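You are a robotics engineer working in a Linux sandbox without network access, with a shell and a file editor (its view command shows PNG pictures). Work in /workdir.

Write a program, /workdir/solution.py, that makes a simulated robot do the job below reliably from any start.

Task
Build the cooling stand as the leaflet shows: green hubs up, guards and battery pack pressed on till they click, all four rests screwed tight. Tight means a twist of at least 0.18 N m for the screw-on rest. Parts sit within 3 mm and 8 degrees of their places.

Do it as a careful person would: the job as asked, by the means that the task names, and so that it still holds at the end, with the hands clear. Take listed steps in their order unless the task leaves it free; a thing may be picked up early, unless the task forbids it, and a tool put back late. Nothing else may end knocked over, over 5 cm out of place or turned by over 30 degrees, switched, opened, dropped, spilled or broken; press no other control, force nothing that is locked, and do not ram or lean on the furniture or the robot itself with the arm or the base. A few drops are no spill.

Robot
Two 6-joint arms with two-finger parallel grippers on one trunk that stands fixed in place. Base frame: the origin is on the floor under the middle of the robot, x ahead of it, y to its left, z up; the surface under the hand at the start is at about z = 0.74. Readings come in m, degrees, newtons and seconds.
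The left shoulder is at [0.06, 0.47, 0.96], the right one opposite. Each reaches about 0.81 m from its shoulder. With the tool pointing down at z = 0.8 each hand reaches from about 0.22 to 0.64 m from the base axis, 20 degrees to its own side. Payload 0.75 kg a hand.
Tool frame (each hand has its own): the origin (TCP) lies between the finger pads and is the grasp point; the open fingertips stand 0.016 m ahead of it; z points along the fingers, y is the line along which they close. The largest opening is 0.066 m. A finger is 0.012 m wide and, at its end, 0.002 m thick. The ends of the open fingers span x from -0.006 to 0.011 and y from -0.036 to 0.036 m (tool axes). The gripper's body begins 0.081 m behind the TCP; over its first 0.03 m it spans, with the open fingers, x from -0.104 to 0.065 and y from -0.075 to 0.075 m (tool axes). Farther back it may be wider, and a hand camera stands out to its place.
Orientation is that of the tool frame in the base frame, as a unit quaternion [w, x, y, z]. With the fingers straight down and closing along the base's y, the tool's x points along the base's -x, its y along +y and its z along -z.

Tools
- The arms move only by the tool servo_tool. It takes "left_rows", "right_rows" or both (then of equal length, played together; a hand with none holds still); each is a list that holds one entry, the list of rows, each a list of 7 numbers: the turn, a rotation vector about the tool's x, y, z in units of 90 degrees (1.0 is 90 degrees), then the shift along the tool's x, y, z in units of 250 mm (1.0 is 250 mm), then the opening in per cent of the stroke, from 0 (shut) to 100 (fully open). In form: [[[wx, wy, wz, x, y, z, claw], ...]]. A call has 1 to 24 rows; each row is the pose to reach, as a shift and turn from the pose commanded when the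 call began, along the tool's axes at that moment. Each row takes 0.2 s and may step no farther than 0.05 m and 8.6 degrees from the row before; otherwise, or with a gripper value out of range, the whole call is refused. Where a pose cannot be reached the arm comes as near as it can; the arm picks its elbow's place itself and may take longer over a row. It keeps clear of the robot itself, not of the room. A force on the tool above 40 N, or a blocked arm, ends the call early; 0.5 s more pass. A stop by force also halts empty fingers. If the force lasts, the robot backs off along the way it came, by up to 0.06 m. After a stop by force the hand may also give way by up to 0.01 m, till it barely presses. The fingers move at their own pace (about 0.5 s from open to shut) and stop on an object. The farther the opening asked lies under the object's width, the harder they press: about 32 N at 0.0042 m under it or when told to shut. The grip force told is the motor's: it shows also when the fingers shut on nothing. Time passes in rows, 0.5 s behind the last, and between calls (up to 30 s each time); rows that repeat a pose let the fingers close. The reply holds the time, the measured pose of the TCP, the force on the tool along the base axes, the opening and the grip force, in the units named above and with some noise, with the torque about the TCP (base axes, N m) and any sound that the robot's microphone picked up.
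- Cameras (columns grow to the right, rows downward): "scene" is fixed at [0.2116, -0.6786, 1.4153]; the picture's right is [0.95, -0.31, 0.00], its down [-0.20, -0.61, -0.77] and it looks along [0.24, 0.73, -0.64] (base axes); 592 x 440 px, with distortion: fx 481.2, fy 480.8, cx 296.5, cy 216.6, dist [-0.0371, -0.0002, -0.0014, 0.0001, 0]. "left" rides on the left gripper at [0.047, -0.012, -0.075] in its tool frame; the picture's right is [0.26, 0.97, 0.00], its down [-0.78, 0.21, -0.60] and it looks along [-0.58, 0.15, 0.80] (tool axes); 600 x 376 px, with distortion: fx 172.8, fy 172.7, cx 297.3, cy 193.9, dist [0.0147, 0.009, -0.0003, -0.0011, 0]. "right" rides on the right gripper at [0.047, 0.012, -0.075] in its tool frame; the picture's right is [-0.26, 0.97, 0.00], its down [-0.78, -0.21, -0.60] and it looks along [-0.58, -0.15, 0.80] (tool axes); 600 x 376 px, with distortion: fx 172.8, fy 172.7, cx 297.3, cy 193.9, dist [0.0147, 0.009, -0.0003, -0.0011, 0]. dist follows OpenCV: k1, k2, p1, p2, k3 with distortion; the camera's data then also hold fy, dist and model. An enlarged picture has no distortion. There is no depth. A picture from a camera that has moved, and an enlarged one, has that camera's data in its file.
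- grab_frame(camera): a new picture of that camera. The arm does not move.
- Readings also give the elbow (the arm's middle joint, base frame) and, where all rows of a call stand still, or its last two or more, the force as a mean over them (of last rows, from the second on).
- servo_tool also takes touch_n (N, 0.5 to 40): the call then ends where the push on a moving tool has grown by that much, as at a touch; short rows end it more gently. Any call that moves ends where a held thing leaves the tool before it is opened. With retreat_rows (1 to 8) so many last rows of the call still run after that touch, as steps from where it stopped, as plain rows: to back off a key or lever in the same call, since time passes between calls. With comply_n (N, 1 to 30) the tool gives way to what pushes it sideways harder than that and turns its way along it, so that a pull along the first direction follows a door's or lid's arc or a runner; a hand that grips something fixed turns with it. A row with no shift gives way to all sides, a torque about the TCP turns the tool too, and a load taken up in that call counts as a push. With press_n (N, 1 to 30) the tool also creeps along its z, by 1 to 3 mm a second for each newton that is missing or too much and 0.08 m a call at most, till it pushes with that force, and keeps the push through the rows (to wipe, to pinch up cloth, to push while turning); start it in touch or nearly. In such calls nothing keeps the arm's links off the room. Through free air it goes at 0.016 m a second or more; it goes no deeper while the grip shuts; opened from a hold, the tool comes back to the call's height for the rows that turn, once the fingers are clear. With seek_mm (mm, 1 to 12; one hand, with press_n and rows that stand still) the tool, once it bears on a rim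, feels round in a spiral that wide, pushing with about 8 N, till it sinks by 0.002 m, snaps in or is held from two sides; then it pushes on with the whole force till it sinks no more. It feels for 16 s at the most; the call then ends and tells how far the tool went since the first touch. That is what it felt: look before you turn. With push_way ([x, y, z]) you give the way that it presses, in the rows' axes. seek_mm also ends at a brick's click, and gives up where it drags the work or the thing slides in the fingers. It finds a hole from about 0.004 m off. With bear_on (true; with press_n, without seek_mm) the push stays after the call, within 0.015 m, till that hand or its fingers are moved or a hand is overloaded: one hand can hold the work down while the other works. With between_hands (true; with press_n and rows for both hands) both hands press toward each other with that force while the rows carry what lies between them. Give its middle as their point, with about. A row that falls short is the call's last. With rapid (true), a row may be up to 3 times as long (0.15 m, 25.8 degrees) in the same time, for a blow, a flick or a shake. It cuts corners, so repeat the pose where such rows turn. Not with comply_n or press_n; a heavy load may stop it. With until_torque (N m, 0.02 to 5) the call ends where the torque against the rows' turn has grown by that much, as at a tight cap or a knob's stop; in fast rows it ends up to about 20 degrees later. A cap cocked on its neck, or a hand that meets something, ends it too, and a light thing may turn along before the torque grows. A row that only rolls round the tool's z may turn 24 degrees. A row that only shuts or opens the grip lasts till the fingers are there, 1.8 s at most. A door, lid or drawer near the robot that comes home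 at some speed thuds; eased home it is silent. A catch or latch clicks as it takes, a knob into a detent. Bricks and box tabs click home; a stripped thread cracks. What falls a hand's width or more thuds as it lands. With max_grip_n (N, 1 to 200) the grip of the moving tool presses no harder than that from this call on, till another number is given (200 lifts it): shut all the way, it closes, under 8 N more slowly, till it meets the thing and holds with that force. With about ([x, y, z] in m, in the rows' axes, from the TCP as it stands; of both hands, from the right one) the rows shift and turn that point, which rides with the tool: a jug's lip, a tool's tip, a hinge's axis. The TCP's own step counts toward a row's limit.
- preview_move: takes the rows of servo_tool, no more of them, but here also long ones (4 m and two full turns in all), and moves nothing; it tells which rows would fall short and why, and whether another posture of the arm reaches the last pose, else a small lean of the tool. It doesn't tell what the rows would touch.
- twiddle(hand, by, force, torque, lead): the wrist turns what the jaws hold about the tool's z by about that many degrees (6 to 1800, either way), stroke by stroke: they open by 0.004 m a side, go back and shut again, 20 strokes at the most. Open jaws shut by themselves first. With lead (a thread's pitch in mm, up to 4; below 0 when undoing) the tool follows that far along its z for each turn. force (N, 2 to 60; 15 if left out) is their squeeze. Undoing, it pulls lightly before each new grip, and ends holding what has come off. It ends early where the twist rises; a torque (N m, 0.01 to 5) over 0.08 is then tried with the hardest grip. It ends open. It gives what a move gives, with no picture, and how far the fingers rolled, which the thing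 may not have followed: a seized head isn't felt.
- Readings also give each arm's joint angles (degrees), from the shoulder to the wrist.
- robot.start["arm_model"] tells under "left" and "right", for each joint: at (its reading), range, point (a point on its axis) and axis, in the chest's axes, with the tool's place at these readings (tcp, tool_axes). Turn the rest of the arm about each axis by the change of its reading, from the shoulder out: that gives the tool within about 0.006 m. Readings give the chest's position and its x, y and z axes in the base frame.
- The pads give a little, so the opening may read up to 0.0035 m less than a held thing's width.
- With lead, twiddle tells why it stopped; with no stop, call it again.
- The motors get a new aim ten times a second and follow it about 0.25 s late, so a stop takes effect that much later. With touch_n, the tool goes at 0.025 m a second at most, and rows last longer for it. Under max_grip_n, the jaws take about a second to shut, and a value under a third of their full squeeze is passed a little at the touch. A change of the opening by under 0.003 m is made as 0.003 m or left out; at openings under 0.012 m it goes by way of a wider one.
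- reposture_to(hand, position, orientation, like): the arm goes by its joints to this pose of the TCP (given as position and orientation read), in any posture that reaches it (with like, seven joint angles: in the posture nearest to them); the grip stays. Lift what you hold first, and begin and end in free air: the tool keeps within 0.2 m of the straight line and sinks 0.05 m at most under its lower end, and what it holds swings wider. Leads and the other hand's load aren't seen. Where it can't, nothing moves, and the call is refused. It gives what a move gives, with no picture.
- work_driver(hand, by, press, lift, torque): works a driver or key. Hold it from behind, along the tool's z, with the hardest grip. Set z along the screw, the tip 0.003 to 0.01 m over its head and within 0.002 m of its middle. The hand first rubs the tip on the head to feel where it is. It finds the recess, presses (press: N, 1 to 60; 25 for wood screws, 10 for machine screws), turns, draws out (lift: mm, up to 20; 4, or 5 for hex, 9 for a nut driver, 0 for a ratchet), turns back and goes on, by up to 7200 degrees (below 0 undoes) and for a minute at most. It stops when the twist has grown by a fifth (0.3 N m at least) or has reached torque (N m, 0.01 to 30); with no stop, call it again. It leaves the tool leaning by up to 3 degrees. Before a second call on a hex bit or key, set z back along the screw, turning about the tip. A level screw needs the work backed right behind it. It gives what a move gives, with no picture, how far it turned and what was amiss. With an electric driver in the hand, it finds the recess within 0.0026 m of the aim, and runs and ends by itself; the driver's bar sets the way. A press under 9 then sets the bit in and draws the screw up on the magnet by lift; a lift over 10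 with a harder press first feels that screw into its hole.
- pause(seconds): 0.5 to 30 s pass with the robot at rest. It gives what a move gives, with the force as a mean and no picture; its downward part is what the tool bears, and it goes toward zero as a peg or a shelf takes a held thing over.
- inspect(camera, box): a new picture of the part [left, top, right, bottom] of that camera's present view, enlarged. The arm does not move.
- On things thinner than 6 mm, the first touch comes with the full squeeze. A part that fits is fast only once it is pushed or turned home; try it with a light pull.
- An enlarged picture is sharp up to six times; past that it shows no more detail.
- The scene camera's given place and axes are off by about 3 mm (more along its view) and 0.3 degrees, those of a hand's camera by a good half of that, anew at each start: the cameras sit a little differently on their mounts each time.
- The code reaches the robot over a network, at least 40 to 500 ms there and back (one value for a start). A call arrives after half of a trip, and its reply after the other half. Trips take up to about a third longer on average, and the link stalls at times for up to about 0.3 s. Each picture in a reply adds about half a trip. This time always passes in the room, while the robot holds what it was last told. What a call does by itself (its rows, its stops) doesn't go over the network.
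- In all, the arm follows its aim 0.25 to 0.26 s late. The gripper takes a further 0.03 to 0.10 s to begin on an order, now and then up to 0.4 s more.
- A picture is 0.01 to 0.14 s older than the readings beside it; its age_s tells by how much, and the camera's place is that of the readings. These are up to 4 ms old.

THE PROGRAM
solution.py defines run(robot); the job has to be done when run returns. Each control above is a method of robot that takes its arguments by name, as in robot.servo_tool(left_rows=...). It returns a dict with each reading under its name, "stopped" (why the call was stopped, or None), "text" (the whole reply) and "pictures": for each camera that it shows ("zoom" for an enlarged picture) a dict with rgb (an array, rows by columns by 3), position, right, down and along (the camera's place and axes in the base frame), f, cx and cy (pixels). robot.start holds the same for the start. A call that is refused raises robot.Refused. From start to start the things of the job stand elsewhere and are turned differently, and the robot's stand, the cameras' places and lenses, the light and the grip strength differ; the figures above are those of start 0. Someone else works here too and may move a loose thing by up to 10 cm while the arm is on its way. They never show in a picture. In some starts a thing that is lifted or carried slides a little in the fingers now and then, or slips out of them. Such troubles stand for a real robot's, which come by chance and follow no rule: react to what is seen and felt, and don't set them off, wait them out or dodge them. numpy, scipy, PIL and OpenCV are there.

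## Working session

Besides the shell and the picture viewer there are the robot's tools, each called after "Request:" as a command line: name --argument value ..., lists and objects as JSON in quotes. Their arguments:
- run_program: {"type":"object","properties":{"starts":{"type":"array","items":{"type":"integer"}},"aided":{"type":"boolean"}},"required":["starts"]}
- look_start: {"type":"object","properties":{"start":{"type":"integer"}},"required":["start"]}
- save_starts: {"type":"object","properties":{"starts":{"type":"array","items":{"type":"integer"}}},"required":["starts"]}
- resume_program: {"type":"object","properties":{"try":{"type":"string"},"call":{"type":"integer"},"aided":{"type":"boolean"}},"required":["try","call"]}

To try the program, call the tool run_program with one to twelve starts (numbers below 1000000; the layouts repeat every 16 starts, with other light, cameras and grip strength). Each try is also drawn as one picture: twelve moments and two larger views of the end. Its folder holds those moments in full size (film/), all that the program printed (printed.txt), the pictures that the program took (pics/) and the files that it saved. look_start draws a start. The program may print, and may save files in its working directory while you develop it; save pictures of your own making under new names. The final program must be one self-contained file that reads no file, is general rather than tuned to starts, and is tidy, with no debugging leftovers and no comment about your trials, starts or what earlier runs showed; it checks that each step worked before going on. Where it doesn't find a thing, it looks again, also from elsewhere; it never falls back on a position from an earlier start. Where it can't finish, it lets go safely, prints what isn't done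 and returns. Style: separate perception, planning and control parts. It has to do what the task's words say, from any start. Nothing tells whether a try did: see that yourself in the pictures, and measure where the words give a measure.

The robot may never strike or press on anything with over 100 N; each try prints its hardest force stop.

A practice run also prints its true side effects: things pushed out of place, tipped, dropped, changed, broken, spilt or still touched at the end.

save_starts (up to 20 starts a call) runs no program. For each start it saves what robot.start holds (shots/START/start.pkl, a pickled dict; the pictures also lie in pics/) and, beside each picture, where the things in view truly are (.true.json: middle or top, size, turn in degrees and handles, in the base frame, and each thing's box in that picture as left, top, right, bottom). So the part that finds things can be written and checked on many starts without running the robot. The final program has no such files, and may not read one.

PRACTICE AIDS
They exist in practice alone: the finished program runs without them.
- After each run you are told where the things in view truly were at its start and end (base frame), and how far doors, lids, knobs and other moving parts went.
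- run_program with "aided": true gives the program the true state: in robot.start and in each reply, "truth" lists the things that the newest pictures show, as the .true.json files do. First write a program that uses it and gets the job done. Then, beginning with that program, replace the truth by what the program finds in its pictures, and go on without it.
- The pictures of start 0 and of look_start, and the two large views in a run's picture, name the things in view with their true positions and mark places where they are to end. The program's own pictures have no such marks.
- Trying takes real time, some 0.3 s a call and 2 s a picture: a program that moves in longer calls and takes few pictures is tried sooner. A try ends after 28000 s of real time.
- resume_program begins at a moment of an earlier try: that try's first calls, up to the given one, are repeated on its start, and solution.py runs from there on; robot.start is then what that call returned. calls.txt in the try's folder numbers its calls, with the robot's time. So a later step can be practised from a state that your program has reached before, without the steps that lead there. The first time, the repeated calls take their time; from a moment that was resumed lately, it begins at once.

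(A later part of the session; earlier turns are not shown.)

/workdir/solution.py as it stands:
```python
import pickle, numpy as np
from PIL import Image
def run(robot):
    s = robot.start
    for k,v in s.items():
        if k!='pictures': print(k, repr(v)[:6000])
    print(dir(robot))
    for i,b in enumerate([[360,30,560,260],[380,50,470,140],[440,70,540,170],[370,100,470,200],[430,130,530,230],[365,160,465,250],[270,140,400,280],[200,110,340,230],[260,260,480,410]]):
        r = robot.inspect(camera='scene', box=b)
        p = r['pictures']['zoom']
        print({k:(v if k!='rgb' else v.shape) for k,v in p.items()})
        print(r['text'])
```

View /workdir/pics/leaf.png

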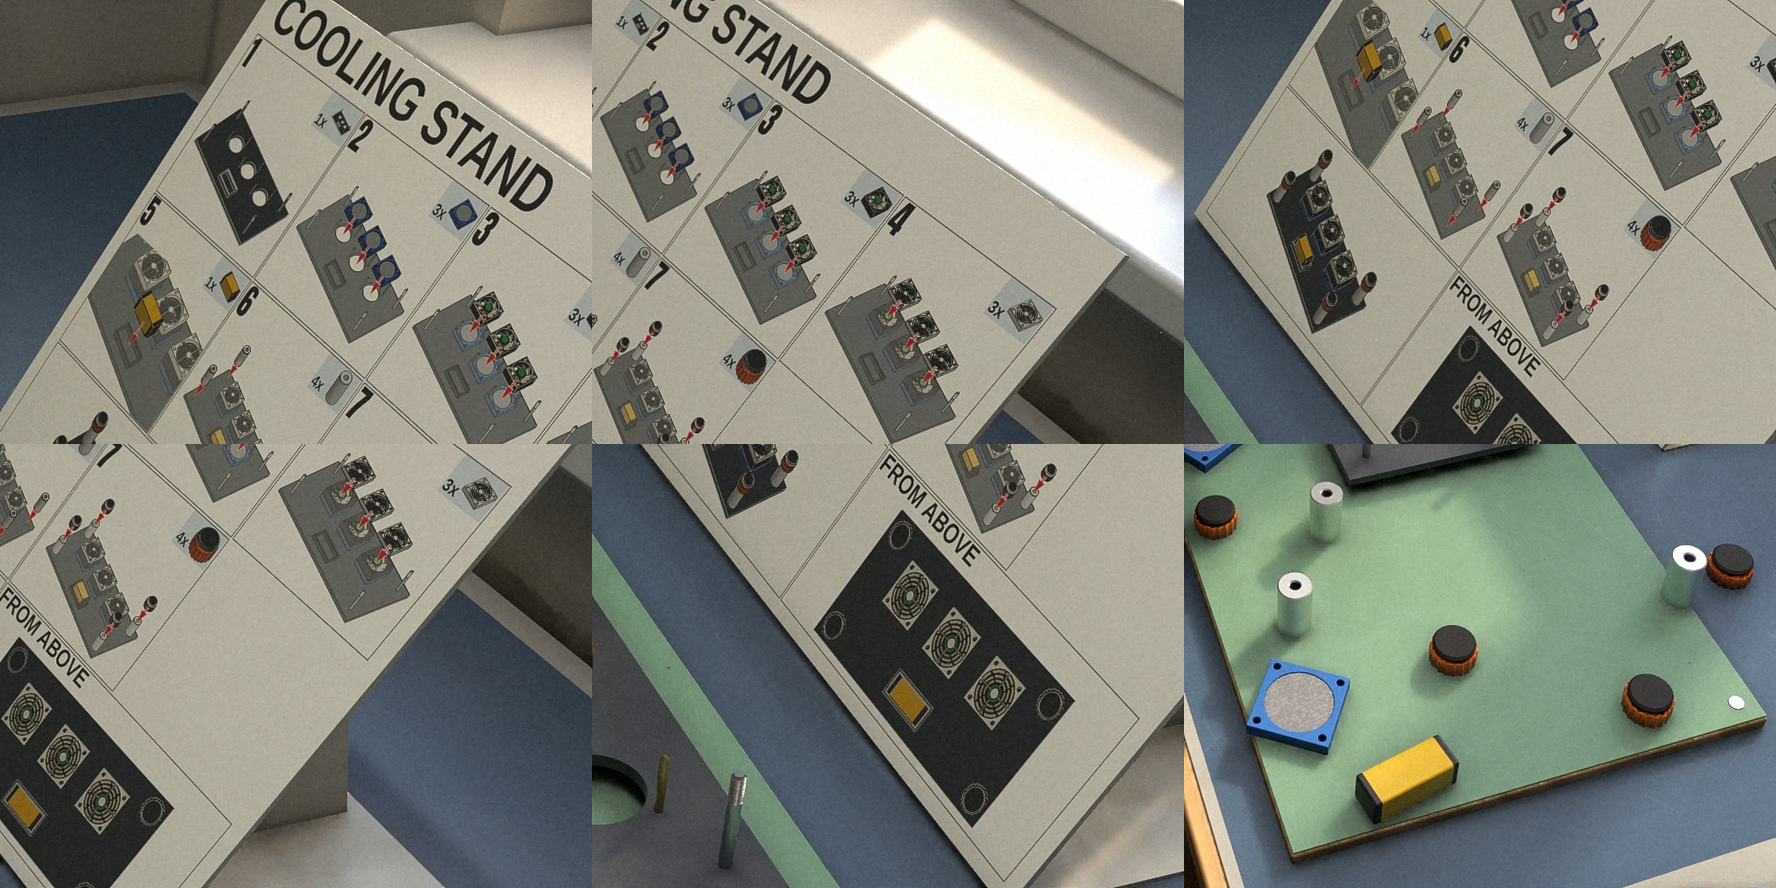

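View /workdir/pics/all0.png

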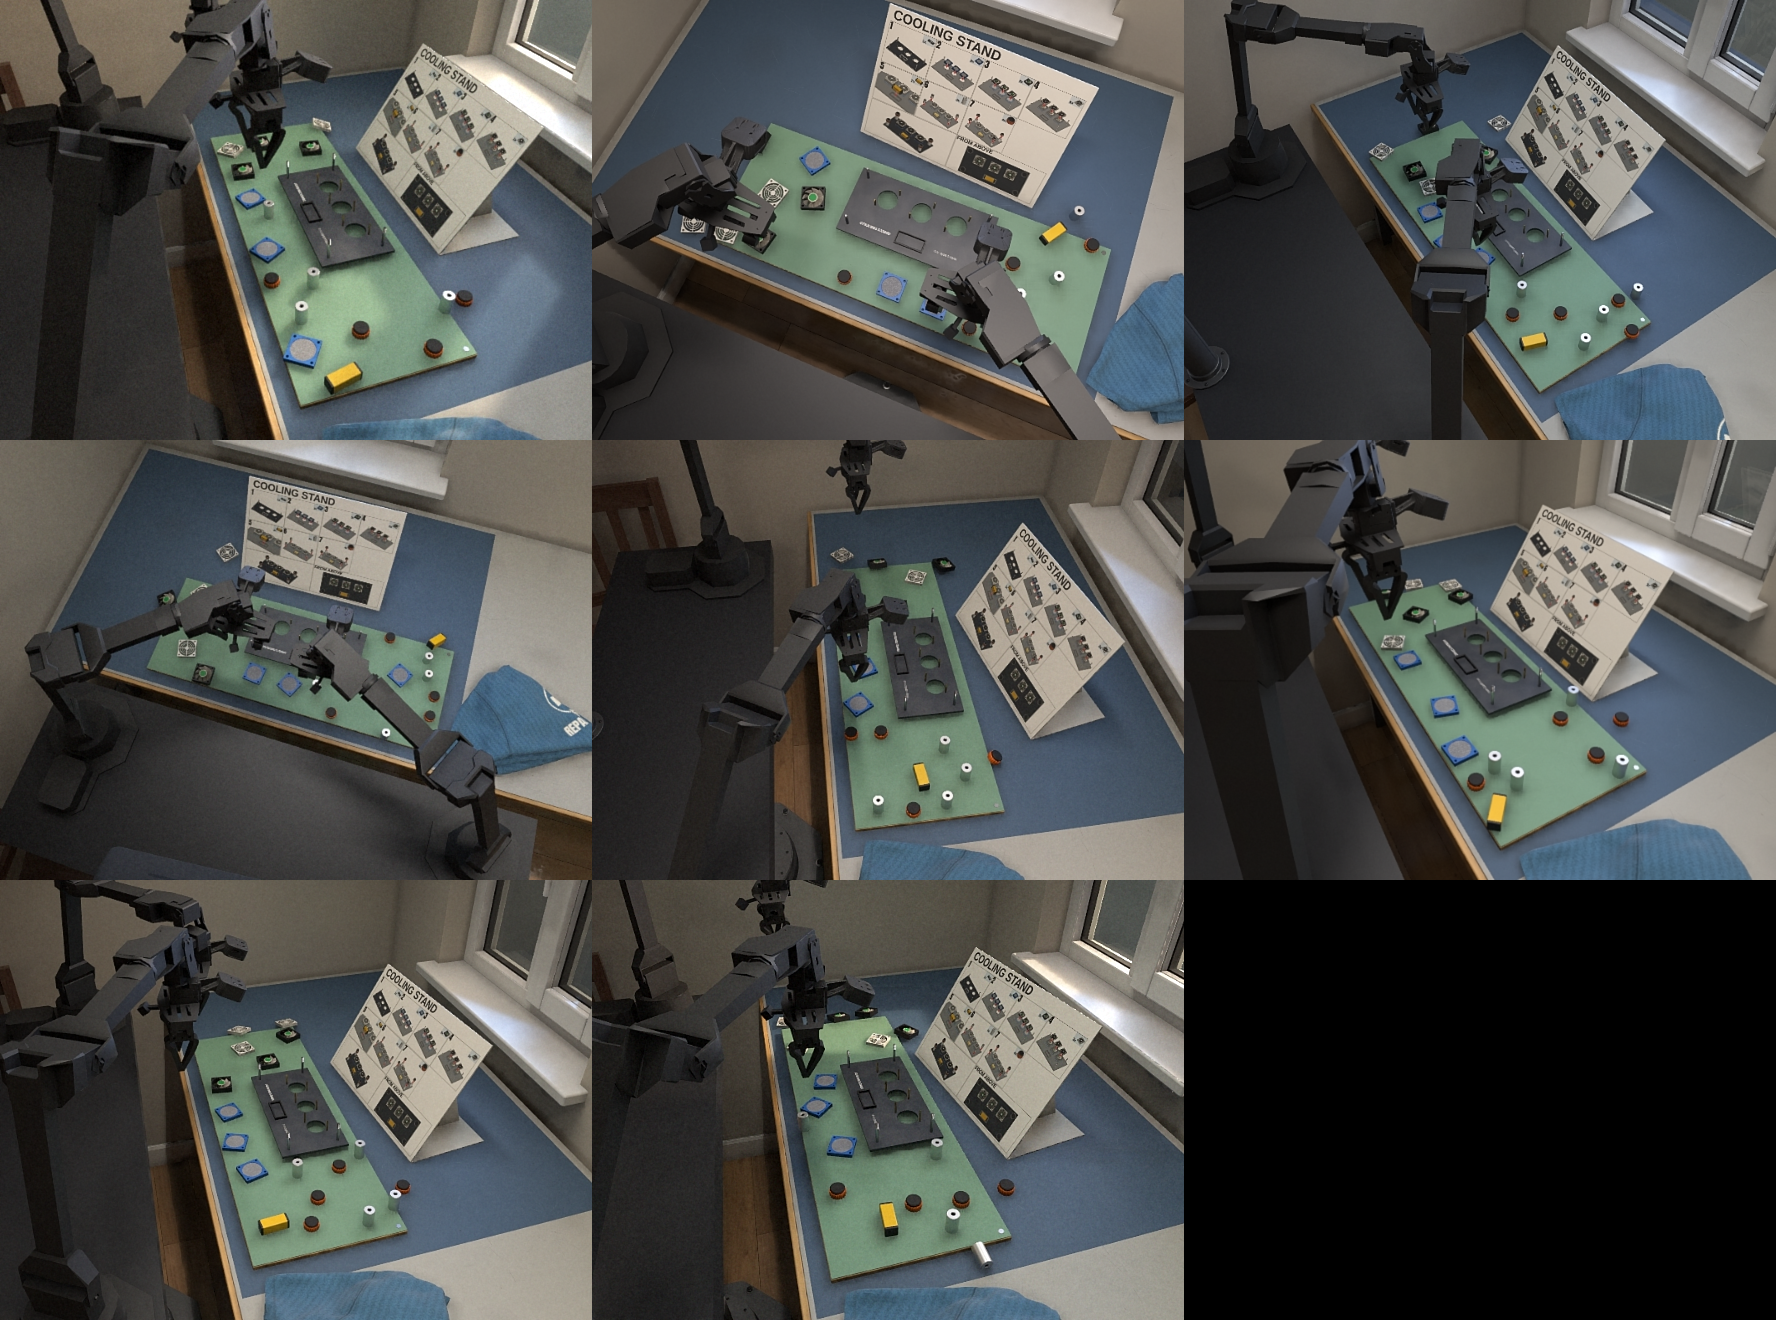

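View /workdir/pics/all1.png

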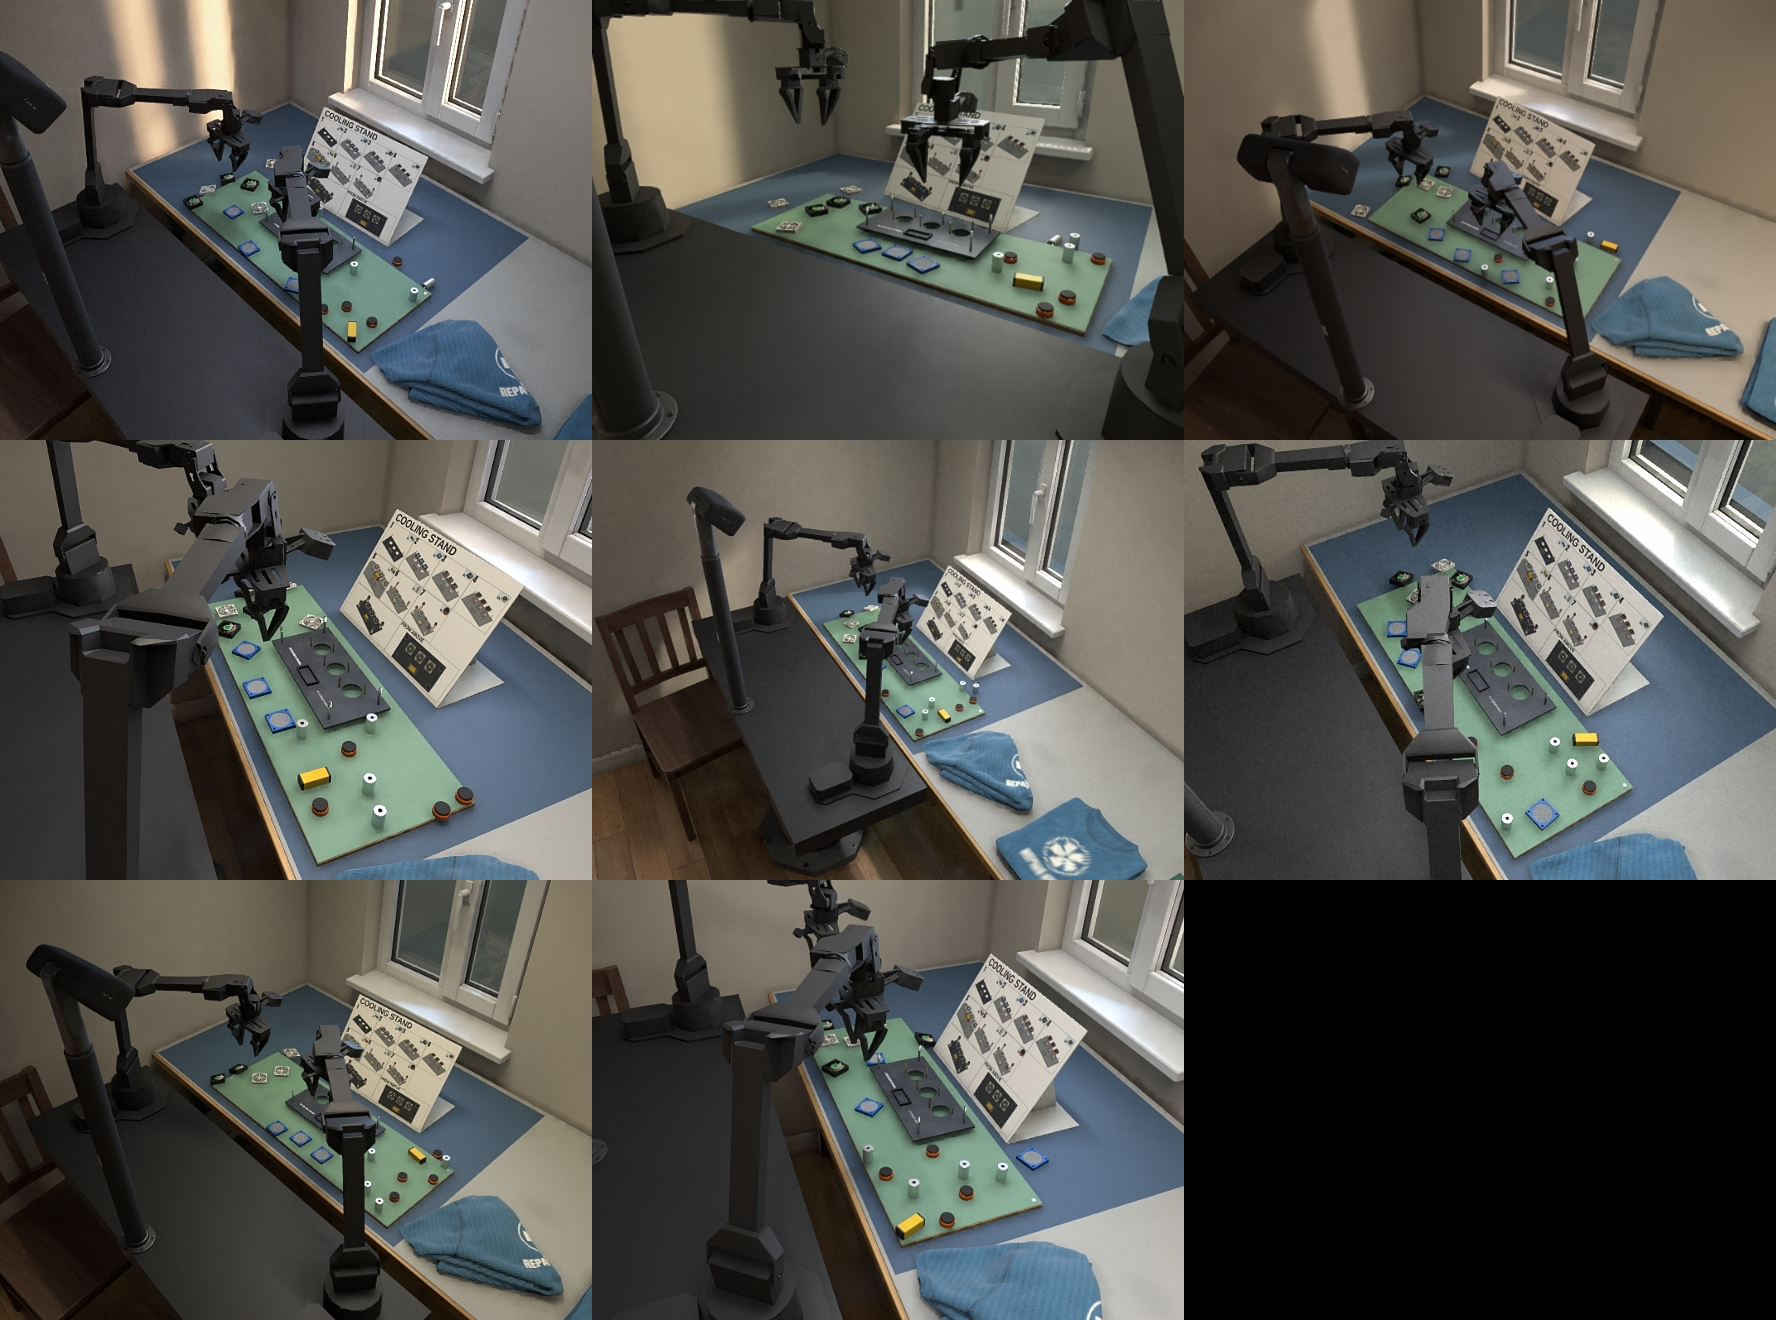

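```bash
cd /workdir; cat > tools_truth.py <<'EOF'
import json,glob,pickle,numpy as np
for s in range(16):
    th={}
    for f in glob.glob(f'shots/{s}/pics/*.true.json'):
        for t in json.load(open(f))['things']:
            th[(t['name'],tuple(t['centre']))]=t
    st=pickle.load(open(f'shots/{s}/start.pkl','rb'))
    print('START',s,len(th), 'L',st['left_position'],'R',st['right_position'], 'chest',st['chest position'], st['chest axes'][0])
    for c,p in st['pictures'].items():
        print('  cam',c,p['rgb'].shape,np.round(p['position'],3),round(p['f']),p.get('dist'),p.get('model'))
    line=''
    for k in sorted(th):
        t=th[k]
        line+=f" {t['name'].split()[-1]}({t['centre'][0]:.3f},{t['centre'][1]:.3f},{t['centre'][2]:.3f}|{t['yaw']:.0f}"+(f"|T{t['tilt']}" if t['tilt'] else '')+')'
    print(line)
EOF
python3 tools_truth.py
```

```text
START 0 16 L [0.3237, 0.3097, 1.0002] R [0.3491, -0.0501, 1.0187] chest [0.0001, -0.0002, 0.9599] [1.0, 0.0004, 0.0]
  cam scene (440, 592, 3) [ 0.212 -0.679  1.415] 481 [-0.0371 -0.0002 -0.0014  0.0001  0.    ] radial
  cam right (376, 600, 3) [ 0.303 -0.036  1.095] 173 [ 0.0147  0.009  -0.0003 -0.0011  0.    ] radial
  cam left (376, 600, 3) [0.278 0.298 1.076] 173 [ 0.0147  0.009  -0.0003 -0.0011  0.    ] radial
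 filter(0.361,-0.247,0.756|145) filter(0.367,-0.004,0.756|32) filter(0.374,0.165,0.756|-71) guard(0.372,0.379,0.756|138) guard(0.497,0.503,0.744|112) guard(0.640,0.437,0.755|-18|T19) fan(0.381,0.272,0.759|85) fan(0.449,0.383,0.759|-2) fan(0.569,0.324,0.759|82) rest(0.464,-0.240,0.760|28) rest(0.561,-0.309,0.760|-27) post(0.378,-0.186,0.771|-129) post(0.398,0.098,0.771|119) post(0.423,-0.117,0.771|74) post(0.624,-0.239,0.771|-101) plate(0.526,0.064,0.784|-90)
START 1 16 L [0.3155, 0.275, 1.0871] R [0.3417, -0.0846, 0.9693] chest [0.0, 0.0001, 0.9599] [1.0, 0.0, 0.0]
  cam scene (440, 592, 3) [ 0.176 -0.026  1.822] 528 [-0.0371 -0.0002 -0.0014  0.0001  0.    ] radial
  cam right (376, 600, 3) [ 0.295 -0.072  1.045] 173 [ 0.0147  0.009  -0.0003 -0.0011  0.    ] radial
  cam left (376, 600, 3) [0.268 0.261 1.163] 173 [ 0.0147  0.009  -0.0003 -0.0011  0.    ] radial
 filter(0.380,-0.045,0.756|-90) filter(0.380,0.050,0.756|-90) filter(0.578,0.314,0.756|148) guard(0.353,0.498,0.744|21) guard(0.360,0.419,0.756|-84) guard(0.473,0.365,0.756|-12) fan(0.371,0.346,0.759|-10) fan(0.495,0.279,0.759|-69) fan(0.572,0.454,0.758|-180|T28) rest(0.361,-0.124,0.760|-100) rest(0.519,-0.164,0.760|-40) post(0.381,-0.265,0.771|-28) post(0.457,-0.193,0.771|124) post(0.520,-0.254,0.771|101) post(0.676,-0.257,0.759|96) plate(0.525,0.050,0.784|-90)
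START 2 16 L [0.4141, 0.2515, 0.9977] R [0.3456, -0.0657, 0.9686] chest [0.0, 0.0, 0.9601] [1.0, 0.0004, 0.0]
  cam scene (440, 592, 3) [-0.021 -0.694  1.842] 572 [-0.0371 -0.0002 -0.0014  0.0001  0.    ] radial
  cam right (376, 600, 3) [ 0.299 -0.052  1.045] 173 [ 0.0147  0.009  -0.0003 -0.0011  0.    ] radial
  cam left (376, 600, 3) [0.369 0.24  1.073] 173 [ 0.0147  0.009  -0.0003 -0.0011  0.    ] radial
 filter(0.364,0.073,0.756|-170) filter(0.374,0.181,0.756|84) filter(0.403,-0.012,0.756|108) guard(0.368,0.448,0.756|110) guard(0.419,0.257,0.756|168) guard(0.718,0.386,0.744|4) fan(0.409,0.329,0.759|172) fan(0.528,0.473,0.754|81|T14) fan(0.605,0.281,0.759|120) rest(0.573,-0.347,0.760|-98) rest(0.600,-0.273,0.760|96) post(0.431,-0.140,0.771|-53) post(0.467,-0.317,0.771|-63) post(0.542,-0.285,0.771|78) post(0.650,-0.277,0.759|174) plate(0.525,0.050,0.784|-90)
START 3 16 L [0.3168, 0.1562, 1.0648] R [0.2827, -0.0542, 1.0586] chest [-0.0, -0.0001, 0.96] [1.0, 0.0004, 0.0]
  cam scene (440, 592, 3) [-0.094 -0.1    2.114] 532 [-0.0371 -0.0002 -0.0014  0.0001  0.    ] radial
  cam right (376, 600, 3) [ 0.236 -0.042  1.134] 173 [ 0.0147  0.009  -0.0003 -0.0011  0.    ] radial
  cam left (376, 600, 3) [0.27  0.142 1.14 ] 173 [ 0.0147  0.009  -0.0003 -0.0011  0.    ] radial
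 filter(0.350,0.059,0.756|-115) filter(0.352,0.159,0.756|-5) filter(0.464,-0.220,0.756|-29) guard(0.366,0.361,0.756|16) guard(0.537,0.382,0.756|-123) guard(0.699,0.366,0.744|142) fan(0.308,0.290,0.759|-177) fan(0.450,0.353,0.759|65) fan(0.490,0.473,0.755|-52|T12) rest(0.374,-0.321,0.760|33) rest(0.431,-0.321,0.760|-140) post(0.289,-0.219,0.771|175) post(0.363,-0.012,0.771|-79) post(0.478,-0.290,0.771|171) post(0.528,-0.280,0.771|-34) plate(0.475,0.050,0.784|-90)
START 4 16 L [0.4099, 0.3904, 1.0759] R [0.3521, -0.0125, 0.9683] chest [-0.0, 0.0001, 0.9601] [1.0, 0.0004, 0.0]
  cam scene (440, 592, 3) [ 0.32  -0.752  1.796] 572 [-0.0371 -0.0002 -0.0014  0.0001  0.    ] radial
  cam right (376, 600, 3) [3.060e-01 1.000e-03 1.044e+00] 173 [ 0.0147  0.009  -0.0003 -0.0011  0.    ] radial
  cam left (376, 600, 3) [0.365 0.378 1.152] 173 [ 0.0147  0.009  -0.0003 -0.0011  0.    ] radial
 filter(0.367,0.052,0.756|-149) filter(0.380,0.245,0.756|-90) filter(0.392,0.160,0.756|-73) guard(0.374,0.623,0.744|-146) guard(0.382,0.360,0.756|32) guard(0.572,0.480,0.756|-25) fan(0.471,0.557,0.757|94|T23) fan(0.504,0.355,0.759|88) fan(0.662,0.531,0.753|-68|T14) rest(0.343,-0.029,0.760|173) rest(0.448,-0.227,0.760|114) post(0.380,-0.213,0.771|-163) post(0.516,-0.221,0.771|31) post(0.537,-0.092,0.771|-50) post(0.567,-0.164,0.771|29) plate(0.525,0.150,0.784|-90)
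START 5 16 L [0.3127, 0.165, 1.0969] R [0.2705, -0.0986, 1.0696] chest [0.0001, -0.0001, 0.9601] [1.0, 0.0004, 0.0]
  cam scene (440, 592, 3) [ 0.12  -0.666  1.396] 463 [-0.0371 -0.0002 -0.0014  0.0001  0.    ] radial
  cam right (376, 600, 3) [ 0.225 -0.085  1.146] 173 [ 0.0147  0.009  -0.0003 -0.0011  0.    ] radial
  cam left (376, 600, 3) [0.268 0.151 1.172] 173 [ 0.0147  0.009  -0.0003 -0.0011  0.    ] radial
 filter(0.362,-0.153,0.756|-87) filter(0.380,0.145,0.756|-90) filter(0.388,-0.035,0.756|-106) guard(0.376,0.225,0.756|-120) guard(0.536,0.494,0.744|167) guard(0.620,0.415,0.756|-91) fan(0.440,0.461,0.757|-138|T16) fan(0.471,0.313,0.759|-54) fan(0.615,0.341,0.759|20) rest(0.353,-0.231,0.760|-91) rest(0.568,-0.284,0.760|73) post(0.396,-0.219,0.771|67) post(0.411,-0.267,0.771|71) post(0.579,-0.331,0.771|-50) post(0.619,-0.147,0.771|92) plate(0.525,0.050,0.784|-90)
START 6 16 L [0.3238, 0.1408, 1.0293] R [0.2681, -0.1068, 1.0658] chest [-0.0001, 0.0001, 0.96] [1.0, 0.0, 0.0]
  cam scene (440, 592, 3) [ 0.232 -0.975  1.598] 572 [-0.0371 -0.0002 -0.0014  0.0001  0.    ] radial
  cam right (376, 600, 3) [ 0.222 -0.094  1.142] 173 [ 0.0147  0.009  -0.0003 -0.0011  0.    ] radial
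  cam left (376, 600, 3) [0.276 0.126 1.105] 173 [ 0.0147  0.009  -0.0003 -0.0011  0.    ] radial
 filter(0.365,-0.019,0.756|-22) filter(0.371,0.091,0.756|106) filter(0.381,-0.117,0.756|-74) guard(0.461,0.360,0.756|-163) guard(0.472,0.468,0.752|-49|T13) guard(0.616,0.473,0.751|12|T13) fan(0.374,0.203,0.759|-8) fan(0.511,0.273,0.759|-177) fan(0.599,0.390,0.759|24) rest(0.489,-0.230,0.760|-44) rest(0.669,-0.240,0.748|-142) post(0.470,-0.151,0.771|136) post(0.563,-0.313,0.771|-154) post(0.614,-0.132,0.771|-114) post(0.626,-0.289,0.771|-98) plate(0.525,0.050,0.784|-90)
START 7 16 L [0.3397, 0.2444, 1.082] R [0.3517, -0.0196, 0.9683] chest [-0.0, 0.0, 0.96] [1.0, 0.0, 0.0]
  cam scene (440, 592, 3) [ 0.303 -0.723  1.408] 484 [-0.0371 -0.0002 -0.0014  0.0001  0.    ] radial
  cam right (376, 600, 3) [ 0.305 -0.007  1.044] 173 [ 0.0147  0.009  -0.0003 -0.0011  0.    ] radial
  cam left (376, 600, 3) [0.292 0.231 1.158] 173 [ 0.0147  0.009  -0.0003 -0.0011  0.    ] radial
 filter(0.372,0.119,0.756|-45) filter(0.402,-0.019,0.756|-113) filter(0.407,0.209,0.756|75) guard(0.349,0.549,0.744|76) guard(0.368,0.388,0.756|151) guard(0.573,0.361,0.756|-36) fan(0.495,0.522,0.754|106|T13) fan(0.581,0.534,0.754|-38|T10) fan(0.660,0.391,0.754|42|T11) rest(0.575,-0.211,0.760|67) rest(0.670,-0.196,0.748|-107) post(0.338,0.059,0.771|-167) post(0.539,-0.259,0.771|130) post(0.567,-0.320,0.750|180|T90) post(0.572,-0.091,0.771|10) plate(0.525,0.100,0.784|-90)
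START 8 16 L [0.3771, 0.2398, 1.0094] R [0.3428, -0.0803, 1.0065] chest [-0.0, 0.0, 0.9601] [1.0, 0.0, 0.0]
  cam scene (440, 592, 3) [-0.378 -0.917  1.946] 572 [-0.0371 -0.0002 -0.0014  0.0001  0.    ] radial
  cam right (376, 600, 3) [ 0.296 -0.066  1.083] 173 [ 0.0147  0.009  -0.0003 -0.0011  0.    ] radial
  cam left (376, 600, 3) [0.331 0.228 1.085] 173 [ 0.0147  0.009  -0.0003 -0.0011  0.    ] radial
 filter(0.355,0.135,0.756|85) filter(0.359,-0.073,0.756|121) filter(0.425,0.307,0.756|92) guard(0.433,0.466,0.753|-42|T14) guard(0.501,0.264,0.756|156) guard(0.708,0.444,0.744|-49) fan(0.352,0.435,0.759|174) fan(0.522,0.474,0.754|-27|T12) fan(0.555,0.386,0.759|-62) rest(0.356,-0.192,0.760|-136) rest(0.659,-0.196,0.748|-46) post(0.522,-0.146,0.771|-37) post(0.571,-0.327,0.771|141) post(0.626,0.109,0.771|7) post(0.652,-0.319,0.750|86|T90) plate(0.525,0.050,0.784|-90)
START 9 16 L [0.348, 0.2303, 1.0463] R [0.3437, -0.0747, 0.9692] chest [-0.0001, -0.0001, 0.9601] [1.0, 0.0, 0.0]
  cam scene (440, 592, 3) [-0.336 -0.405  1.203] 445 [-0.0371 -0.0002 -0.0014  0.0001  0.    ] radial
  cam right (376, 600, 3) [ 0.298 -0.062  1.045] 173 [ 0.0147  0.009  -0.0003 -0.0011  0.    ] radial
  cam left (376, 600, 3) [0.303 0.216 1.122] 173 [ 0.0147  0.009  -0.0003 -0.0011  0.    ] radial
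 filter(0.383,-0.018,0.756|160) filter(0.392,0.132,0.756|-118) filter(0.400,0.056,0.756|-94) guard(0.374,0.358,0.756|-65) guard(0.498,0.525,0.744|152) guard(0.707,0.419,0.744|159) fan(0.492,0.371,0.759|-119) fan(0.572,0.360,0.759|-177) fan(0.579,0.254,0.759|56) rest(0.502,-0.164,0.760|-16) rest(0.596,-0.324,0.760|-143) post(0.447,-0.155,0.771|-153) post(0.565,-0.268,0.771|30) post(0.652,-0.221,0.750|81|T90) post(0.653,-0.263,0.759|-31) plate(0.525,0.050,0.784|-90)
START 10 16 L [0.3415, 0.2404, 1.0262] R [0.3501, -0.037, 0.9685] chest [0.0001, -0.0001, 0.96] [1.0, 0.0, 0.0]
  cam scene (440, 592, 3) [-0.618 -0.635  2.112] 572 [-0.0371 -0.0002 -0.0014  0.0001  0.    ] radial
  cam right (376, 600, 3) [ 0.304 -0.023  1.044] 173 [ 0.0147  0.009  -0.0003 -0.0011  0.    ] radial
  cam left (376, 600, 3) [0.296 0.228 1.102] 173 [ 0.0147  0.009  -0.0003 -0.0011  0.    ] radial
 filter(0.365,0.081,0.756|-156) filter(0.373,-0.093,0.756|-52) filter(0.395,0.204,0.756|-63) guard(0.350,0.499,0.744|16) guard(0.575,0.385,0.756|-90) guard(0.579,0.303,0.756|-161) fan(0.435,0.300,0.759|169) fan(0.548,0.466,0.756|117|T15) fan(0.676,0.384,0.747|24) rest(0.352,-0.241,0.760|-25) rest(0.564,-0.165,0.760|-56) post(0.339,-0.021,0.771|-55) post(0.403,-0.210,0.771|80) post(0.520,-0.233,0.771|-107) post(0.652,-0.228,0.759|76) plate(0.525,0.050,0.784|-90)
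START 11 16 L [0.3159, 0.1589, 1.0295] R [0.3415, -0.0869, 1.0373] chest [0.0, -0.0, 0.96] [1.0, 0.0, 0.0]
  cam scene (440, 592, 3) [ 0.159 -0.693  1.464] 484 [-0.0371 -0.0002 -0.0014  0.0001  0.    ] radial
  cam right (376, 600, 3) [ 0.296 -0.074  1.113] 173 [ 0.0147  0.009  -0.0003 -0.0011  0.    ] radial
  cam left (376, 600, 3) [0.27  0.145 1.105] 173 [ 0.0147  0.009  -0.0003 -0.0011  0.    ] radial
 filter(0.367,0.067,0.756|-179) filter(0.380,-0.045,0.756|-90) filter(0.385,0.205,0.756|126) guard(0.385,0.385,0.756|-90) guard(0.577,0.253,0.756|-144) guard(0.579,0.459,0.754|11|T18) fan(0.365,0.301,0.759|136) fan(0.460,0.363,0.759|119) fan(0.463,0.458,0.757|-64|T18) rest(0.373,-0.262,0.760|-52) rest(0.560,-0.345,0.760|-127) post(0.407,-0.096,0.771|-88) post(0.451,-0.322,0.771|-109) post(0.466,-0.259,0.771|140) post(0.539,-0.132,0.771|36) plate(0.525,0.050,0.784|-90)
START 12 16 L [0.3649, 0.2029, 1.0424] R [0.3257, -0.1351, 1.0413] chest [-0.0, 0.0, 0.96] [1.0, 0.0, 0.0]
  cam scene (440, 592, 3) [-0.449 -1.517  2.169] 572 [-0.0371 -0.0002 -0.0014  0.0001  0.    ] radial
  cam right (376, 600, 3) [ 0.28  -0.122  1.117] 173 [ 0.0147  0.009  -0.0003 -0.0011  0.    ] radial
  cam left (376, 600, 3) [0.32  0.189 1.118] 173 [ 0.0147  0.009  -0.0003 -0.0011  0.    ] radial
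 filter(0.323,-0.215,0.756|100) filter(0.352,0.060,0.756|-157) filter(0.605,0.331,0.751|-64|T12) guard(0.333,0.283,0.756|144) guard(0.388,0.380,0.756|-71) guard(0.520,0.459,0.754|109|T18) fan(0.341,0.153,0.759|-24) fan(0.404,0.464,0.756|128|T15) fan(0.423,0.307,0.759|-171) rest(0.304,-0.096,0.760|-35) rest(0.504,-0.292,0.760|12) post(0.367,-0.278,0.771|83) post(0.421,-0.235,0.771|-114) post(0.571,-0.210,0.771|177) post(0.616,-0.234,0.759|131) plate(0.475,0.050,0.784|-90)
START 13 16 L [0.4024, 0.3652, 1.0424] R [0.2883, -0.0056, 1.0341] chest [-0.0, 0.0, 0.9601] [1.0, 0.0, 0.0]
  cam scene (440, 592, 3) [ 0.024 -0.606  1.866] 572 [-0.0371 -0.0002 -0.0014  0.0001  0.    ] radial
  cam right (376, 600, 3) [0.242 0.009 1.11 ] 173 [ 0.0147  0.009  -0.0003 -0.0011  0.    ] radial
  cam left (376, 600, 3) [0.356 0.354 1.118] 173 [ 0.0147  0.009  -0.0003 -0.0011  0.    ] radial
 filter(0.324,0.255,0.756|132) filter(0.337,0.359,0.756|-118) filter(0.378,-0.252,0.756|-170) guard(0.436,0.432,0.756|-62) guard(0.540,0.323,0.756|-35) guard(0.556,0.518,0.752|-80|T15) fan(0.304,0.121,0.759|-99) fan(0.429,0.527,0.754|-150|T12) fan(0.568,0.434,0.759|119) rest(0.302,0.016,0.760|-180) rest(0.495,-0.255,0.760|-3) post(0.302,-0.235,0.771|-83) post(0.484,-0.139,0.771|11) post(0.485,-0.201,0.771|26) post(0.550,-0.225,0.771|29) plate(0.475,0.100,0.784|-90)
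START 14 16 L [0.3015, 0.1849, 1.0749] R [0.3437, -0.0806, 1.0309] chest [0.0, -0.0001, 0.9601] [1.0, 0.0, 0.0]
  cam scene (440, 592, 3) [-0.471 -0.886  2.01 ] 572 [-0.0371 -0.0002 -0.0014  0.0001  0.    ] radial
  cam right (376, 600, 3) [ 0.296 -0.067  1.107] 173 [ 0.0147  0.009  -0.0003 -0.0011  0.    ] radial
  cam left (376, 600, 3) [0.255 0.173 1.151] 173 [ 0.0147  0.009  -0.0003 -0.0011  0.    ] radial
 filter(0.355,0.134,0.756|175) filter(0.380,-0.045,0.756|-90) filter(0.380,0.050,0.756|-90) guard(0.473,0.366,0.756|-41) guard(0.557,0.344,0.756|43) guard(0.659,0.408,0.751|-19|T14) fan(0.363,0.461,0.757|-34|T16) fan(0.451,0.459,0.757|-86|T21) fan(0.665,0.330,0.753|-46|T10) rest(0.417,-0.299,0.760|37) rest(0.490,-0.266,0.760|-48) post(0.355,-0.295,0.771|-65) post(0.376,-0.232,0.771|112) post(0.479,-0.154,0.771|38) post(0.620,-0.319,0.771|74) plate(0.525,0.050,0.784|-90)
START 15 16 L [0.3485, 0.2312, 1.0574] R [0.3355, -0.1075, 1.0409] chest [0.0, 0.0001, 0.96] [1.0, 0.0, 0.0]
  cam scene (440, 592, 3) [ 0.082 -0.976  1.593] 572 [-0.0371 -0.0002 -0.0014  0.0001  0.    ] radial
  cam right (376, 600, 3) [ 0.289 -0.094  1.117] 173 [ 0.0147  0.009  -0.0003 -0.0011  0.    ] radial
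  cam left (376, 600, 3) [0.303 0.219 1.133] 173 [ 0.0147  0.009  -0.0003 -0.0011  0.    ] radial
 filter(0.400,0.055,0.756|129) filter(0.479,0.248,0.756|173) filter(0.682,-0.223,0.744|107) guard(0.385,0.385,0.756|-90) guard(0.454,0.356,0.756|1) guard(0.547,0.433,0.756|-12) fan(0.367,0.240,0.759|-63) fan(0.400,0.484,0.747|-3) fan(0.647,0.301,0.755|-97|T16) rest(0.362,-0.174,0.760|-36) rest(0.495,-0.279,0.760|159) post(0.342,-0.117,0.771|171) post(0.396,-0.243,0.771|-152) post(0.512,-0.229,0.771|-179) post(0.582,-0.262,0.771|145) plate(0.525,0.050,0.784|-90)
```

```bash
mkdir -p /workdir/dev; cd /workdir; cat > dev/lib0.py <<'EOF'
import pickle, time, os, numpy as np
from scipy.spatial.transform import Rotation as Rot
def q2R(q): return Rot.from_quat([q[1],q[2],q[3],q[0]]).as_matrix()
DOWN=np.diag([-1.,1,-1])
def Rz(a): return Rot.from_euler('z',a,degrees=True).as_matrix()
def Ry(a): return Rot.from_euler('y',a,degrees=True).as_matrix()
def Rx(a): return Rot.from_euler('x',a,degrees=True).as_matrix()
class Arm:
    def __init__(s,robot,side):
        s.r=robot; s.side=side; s.read(robot.start); s.cp=s.p.copy(); s.cR=s.R.copy(); s.claw=100
    def read(s,r):
        s.last=r; s.p=np.array(r[s.side+'_position']); s.R=q2R(r[s.side+'_orientation'])
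        s.f=np.array(r[s.side+'_wrist_force']); s.op=r[s.side+'_opening']; s.q=r[s.side+'_joint angles']
    def go(s,p,R=None,claw=None,step=0.03,hold=0,verbose=True,**kw):
        p=np.array(p,float); R=s.cR if R is None else R
        if claw is not None: s.claw=claw
        while True:
            d=s.cR.T@(p-s.cp); w=Rot.from_matrix(s.cR.T@R).as_rotvec()
            n=max(1,int(np.ceil(max(np.linalg.norm(d)/step,np.degrees(np.linalg.norm(w))/8))))
            m=min(n,24-hold)
            rows=[list(w*i/n/(np.pi/2))+list(d*i/n/.25)+[s.claw] for i in range(1,m+1)]
            rows+= [rows[-1]]*hold
            t=time.time()
            r=s.r.servo_tool(**{s.side+'_rows':[[[float(x) for x in row] for row in rows]]},**kw)
            s.cp=s.cp+s.cR@d*m/n; s.cR=s.cR@Rot.from_rotvec(w*m/n).as_matrix()
            s.read(r)
            if verbose: print(s.side,'cmd',s.cp.round(4),'err',((s.p-s.cp)*1000).round(1),np.degrees(Rot.from_matrix(s.R@s.cR.T).as_rotvec()).round(2),'f',s.f,'op',s.op,'t',r['clock'],'stop',r['stopped'],list(r.get('pictures',{})),'%.1fs'%(time.time()-t))
            if m==n or r['stopped']: return r
EOF
cat dev/lib0.py > solution.py; cat >> solution.py <<'EOF'
def run(robot):
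    print(os.getcwd())
    L=Arm(robot,'left'); R=Arm(robot,'right')
    r=R.go([0.30,-0.30,1.0])
    print(r['text']); print(r.keys())
    r=L.go([0.47,0.15,0.90],DOWN)
    r=robot.grab_frame(camera='left'); print(r.keys(), r['text'])
    robot.inspect(camera='left',box=[150,50,450,300])
    r=L.go([0.51,0.13,0.86],DOWN)
    r=robot.grab_frame(camera='left')
    robot.inspect(camera='left',box=[200,80,400,230])
    robot.inspect(camera='left',box=[250,110,350,180])
    robot.inspect(camera='scene',box=[270,140,400,280])
    for p in [(0.374,0.165),(0.381,0.272),(0.372,0.379)]:
        L.go([p[0],p[1],0.88]);L.go([p[0],p[1],0.80]); robot.grab_frame(camera='left'); robot.inspect(camera='left',box=[220,90,380,220]); L.go([p[0],p[1],0.88])
    for p in [(0.464,-0.24),(0.378,-0.186),(0.39,-0.31)]:
        R.go([p[0],p[1],0.88],DOWN);R.go([p[0],p[1],0.82]); robot.grab_frame(camera='right'); robot.inspect(camera='right',box=[220,80,380,210]); R.go([p[0],p[1],0.88])
    r=robot.preview_move(right_rows=[[[0,0,0,-0.8,0.8,0,100]]]); print(r)
EOF
```

```text
(no output)
```

Request:
run_program --starts '[0]' --aided true

```text
start 0: the program ran to its end; ended at 31 s after 40 calls; force stops 0; side effects: none; picture: runs/003_start0/film.png
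truly, at the start (base frame, m): stand plate middle [0.526, 0.064, 0.784], turned -90.0 degrees; dust filter middle [0.374, 0.165, 0.756], turned -71.0 degrees; quiet case fan middle [0.381, 0.272, 0.759], turned 85.0 degrees; dust filter middle [0.367, -0.004, 0.756], turned 32.0 degrees; quiet case fan middle [0.449, 0.383, 0.759], turned -2.0 degrees; dust filter middle [0.361, -0.247, 0.756], turned 145.0 degrees; quiet case fan middle [0.569, 0.324, 0.759], turned 82.0 degrees; spacer post middle [0.398, 0.098, 0.771], turned 119.0 degrees; spacer post middle [0.378, -0.186, 0.771], turned -129.0 degrees; spacer post middle [0.624, -0.239, 0.771], turned -101.0 degrees; spacer post middle [0.423, -0.117, 0.771], turned 74.0 degrees; finger guard middle [0.372, 0.379, 0.756], turned 138.0 degrees; finger guard middle [0.497, 0.503, 0.744], turned 112.0 degrees; finger guard middle [0.64, 0.437, 0.755], turned -18.0 degrees; screw-on rest middle [0.464, -0.24, 0.76], turned 28.0 degrees; screw-on rest middle [0.561, -0.309, 0.76], turned -27.0 degrees
truly, at the end (base frame, m): stand plate middle [0.526, 0.064, 0.784], turned -90.0 degrees; dust filter middle [0.374, 0.165, 0.756], turned -71.0 degrees; quiet case fan middle [0.381, 0.272, 0.759], turned 85.0 degrees; dust filter middle [0.367, -0.004, 0.756], turned 32.0 degrees; quiet case fan middle [0.449, 0.383, 0.759], turned -2.0 degrees; dust filter middle [0.361, -0.247, 0.756], turned 145.0 degrees; quiet case fan middle [0.569, 0.324, 0.759], turned 82.0 degrees; spacer post middle [0.378, -0.186, 0.771], turned -129.0 degrees; spacer post middle [0.624, -0.239, 0.771], turned -101.0 degrees; spacer post middle [0.423, -0.117, 0.771], turned 74.0 degrees; finger guard middle [0.372, 0.379, 0.756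], turned 138.0 degrees; finger guard middle [0.497, 0.503, 0.744], turned 112.0 degrees; finger guard middle [0.64, 0.437, 0.755], turned -18.0 degrees; screw-on rest middle [0.464, -0.24, 0.76], turned 28.0 degrees; screw-on rest middle [0.561, -0.309, 0.76], turned -27.0 degrees; screw-on rest middle [0.353, -0.088, 0.76], turned 64.0 degrees
rm is stretched; short by 0.047 m and 0.0 degrees; no clear posture reaches the last pose from here; it does with the tool turned by [21.0, -21.0, 0.0] degrees about the base axes)', 'truth': [{'name': 'stand plate', 'centre': [0.526, 0.064, 0.784], 'size': [0.31, 0.15, 0.064], 'yaw': -90.0, 'tilt': 0, 'foot_top_z': [0.752, 0.816]}, {'name': 'dust filter', 'centre': [0.374, 0.165, 0.756], 'size': [0.05, 0.05, 0.009], 'yaw': -71.0, 'tilt': 0, 'foot_top_z': [0.752, 0.761]}, {'name': 'quiet case fan', 'centre': [0.381, 0.272, 0.759], 'size': [0.05, 0.05, 0.015], 'yaw': 85.0, 'tilt': 0, 'foot_top_z': [0.752, 0.767]}, {'name': 'dust filter', 'centre': [0.367, -0.004, 0.756], 'size': [0.05, 0.05, 0.009], 'yaw': 32.0, 'tilt': 0, 'foot_top_z': [0.752, 0.761]}, {'name': 'quiet case fan', 'centre': [0.449, 0.383, 0.759], 'size': [0.05, 0.05, 0.015], 'yaw': -2.0, 'tilt': 0, 'foot_top_z': [0.752, 0.767]}, {'name': 'dust filter', 'centre': [0.361, -0.247, 0.756], 'size': [0.05, 0.05, 0.009], 'yaw': 145.0, 'tilt': 0, 'foot_top_z': [0.752, 0.761]}, {'name': 'quiet case fan', 'centre': [0.569, 0.324, 0.759], 'size': [0.05, 0.05, 0.015], 'yaw': 82.0, 'tilt': 0, 'foot_top_z': [0.752, 0.767]}, {'name': 'spacer post', 'centre': [0.398, 0.098, 0.771], 'size': [0.022, 0.021, 0.038], 'yaw': 119.0, 'tilt': 0, 'foot_top_z': [0.752, 0.79]}, {'name': 'spacer post', 'centre': [0.378, -0.186, 0.771], 'size': [0.022, 0.021, 0.038], 'yaw': -129.0, 'tilt': 0, 'foot_top_z':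 [0.752, 0.79]}, {'name': 'spacer post', 'centre': [0.624, -0.239, 0.771], 'size': [0.022, 0.021, 0.038], 'yaw': -101.0, 'tilt': 0, 'foot_top_z': [0.752, 0.79]}, {'name': 'spacer post', 'centre': [0.423, -0.117, 0.771], 'size': [0.022, 0.021, 0.038], 'yaw': 74.0, 'tilt': 0, 'foot_top_z': [0.752, 0.79]}, {'name': 'finger guard', 'centre': [0.372, 0.379, 0.756], 'size': [0.05, 0.05, 0.009], 'yaw': 138.0, 'tilt': 0, 'foot_top_z': [0.752, 0.761]}, {'name': 'finger guard', 'centre': [0.497, 0.503, 0.744], 'size': [0.05, 0.05, 0.009], 'yaw': 112.0, 'tilt': 0, 'foot_top_z': [0.74, 0.749]}, {'name': 'finger guard', 'centre': [0.64, 0.437, 0.755], 'size': [0.05, 0.05, 0.009], 'yaw': -18.0, 'tilt': 19, 'foot_top_z': [0.74, 0.769]}, {'name': 'screw-on rest', 'centre': [0.464, -0.24, 0.76], 'size': [0.03, 0.03, 0.017], 'yaw': 28.0, 'tilt': 0, 'foot_top_z': [0.752, 0.769]}, {'name': 'screw-on rest', 'centre': [0.561, -0.309, 0.76], 'size': [0.03, 0.03, 0.017], 'yaw': -27.0, 'tilt': 0, 'foot_top_z': [0.752, 0.769]}], 'pictures': {}}
```

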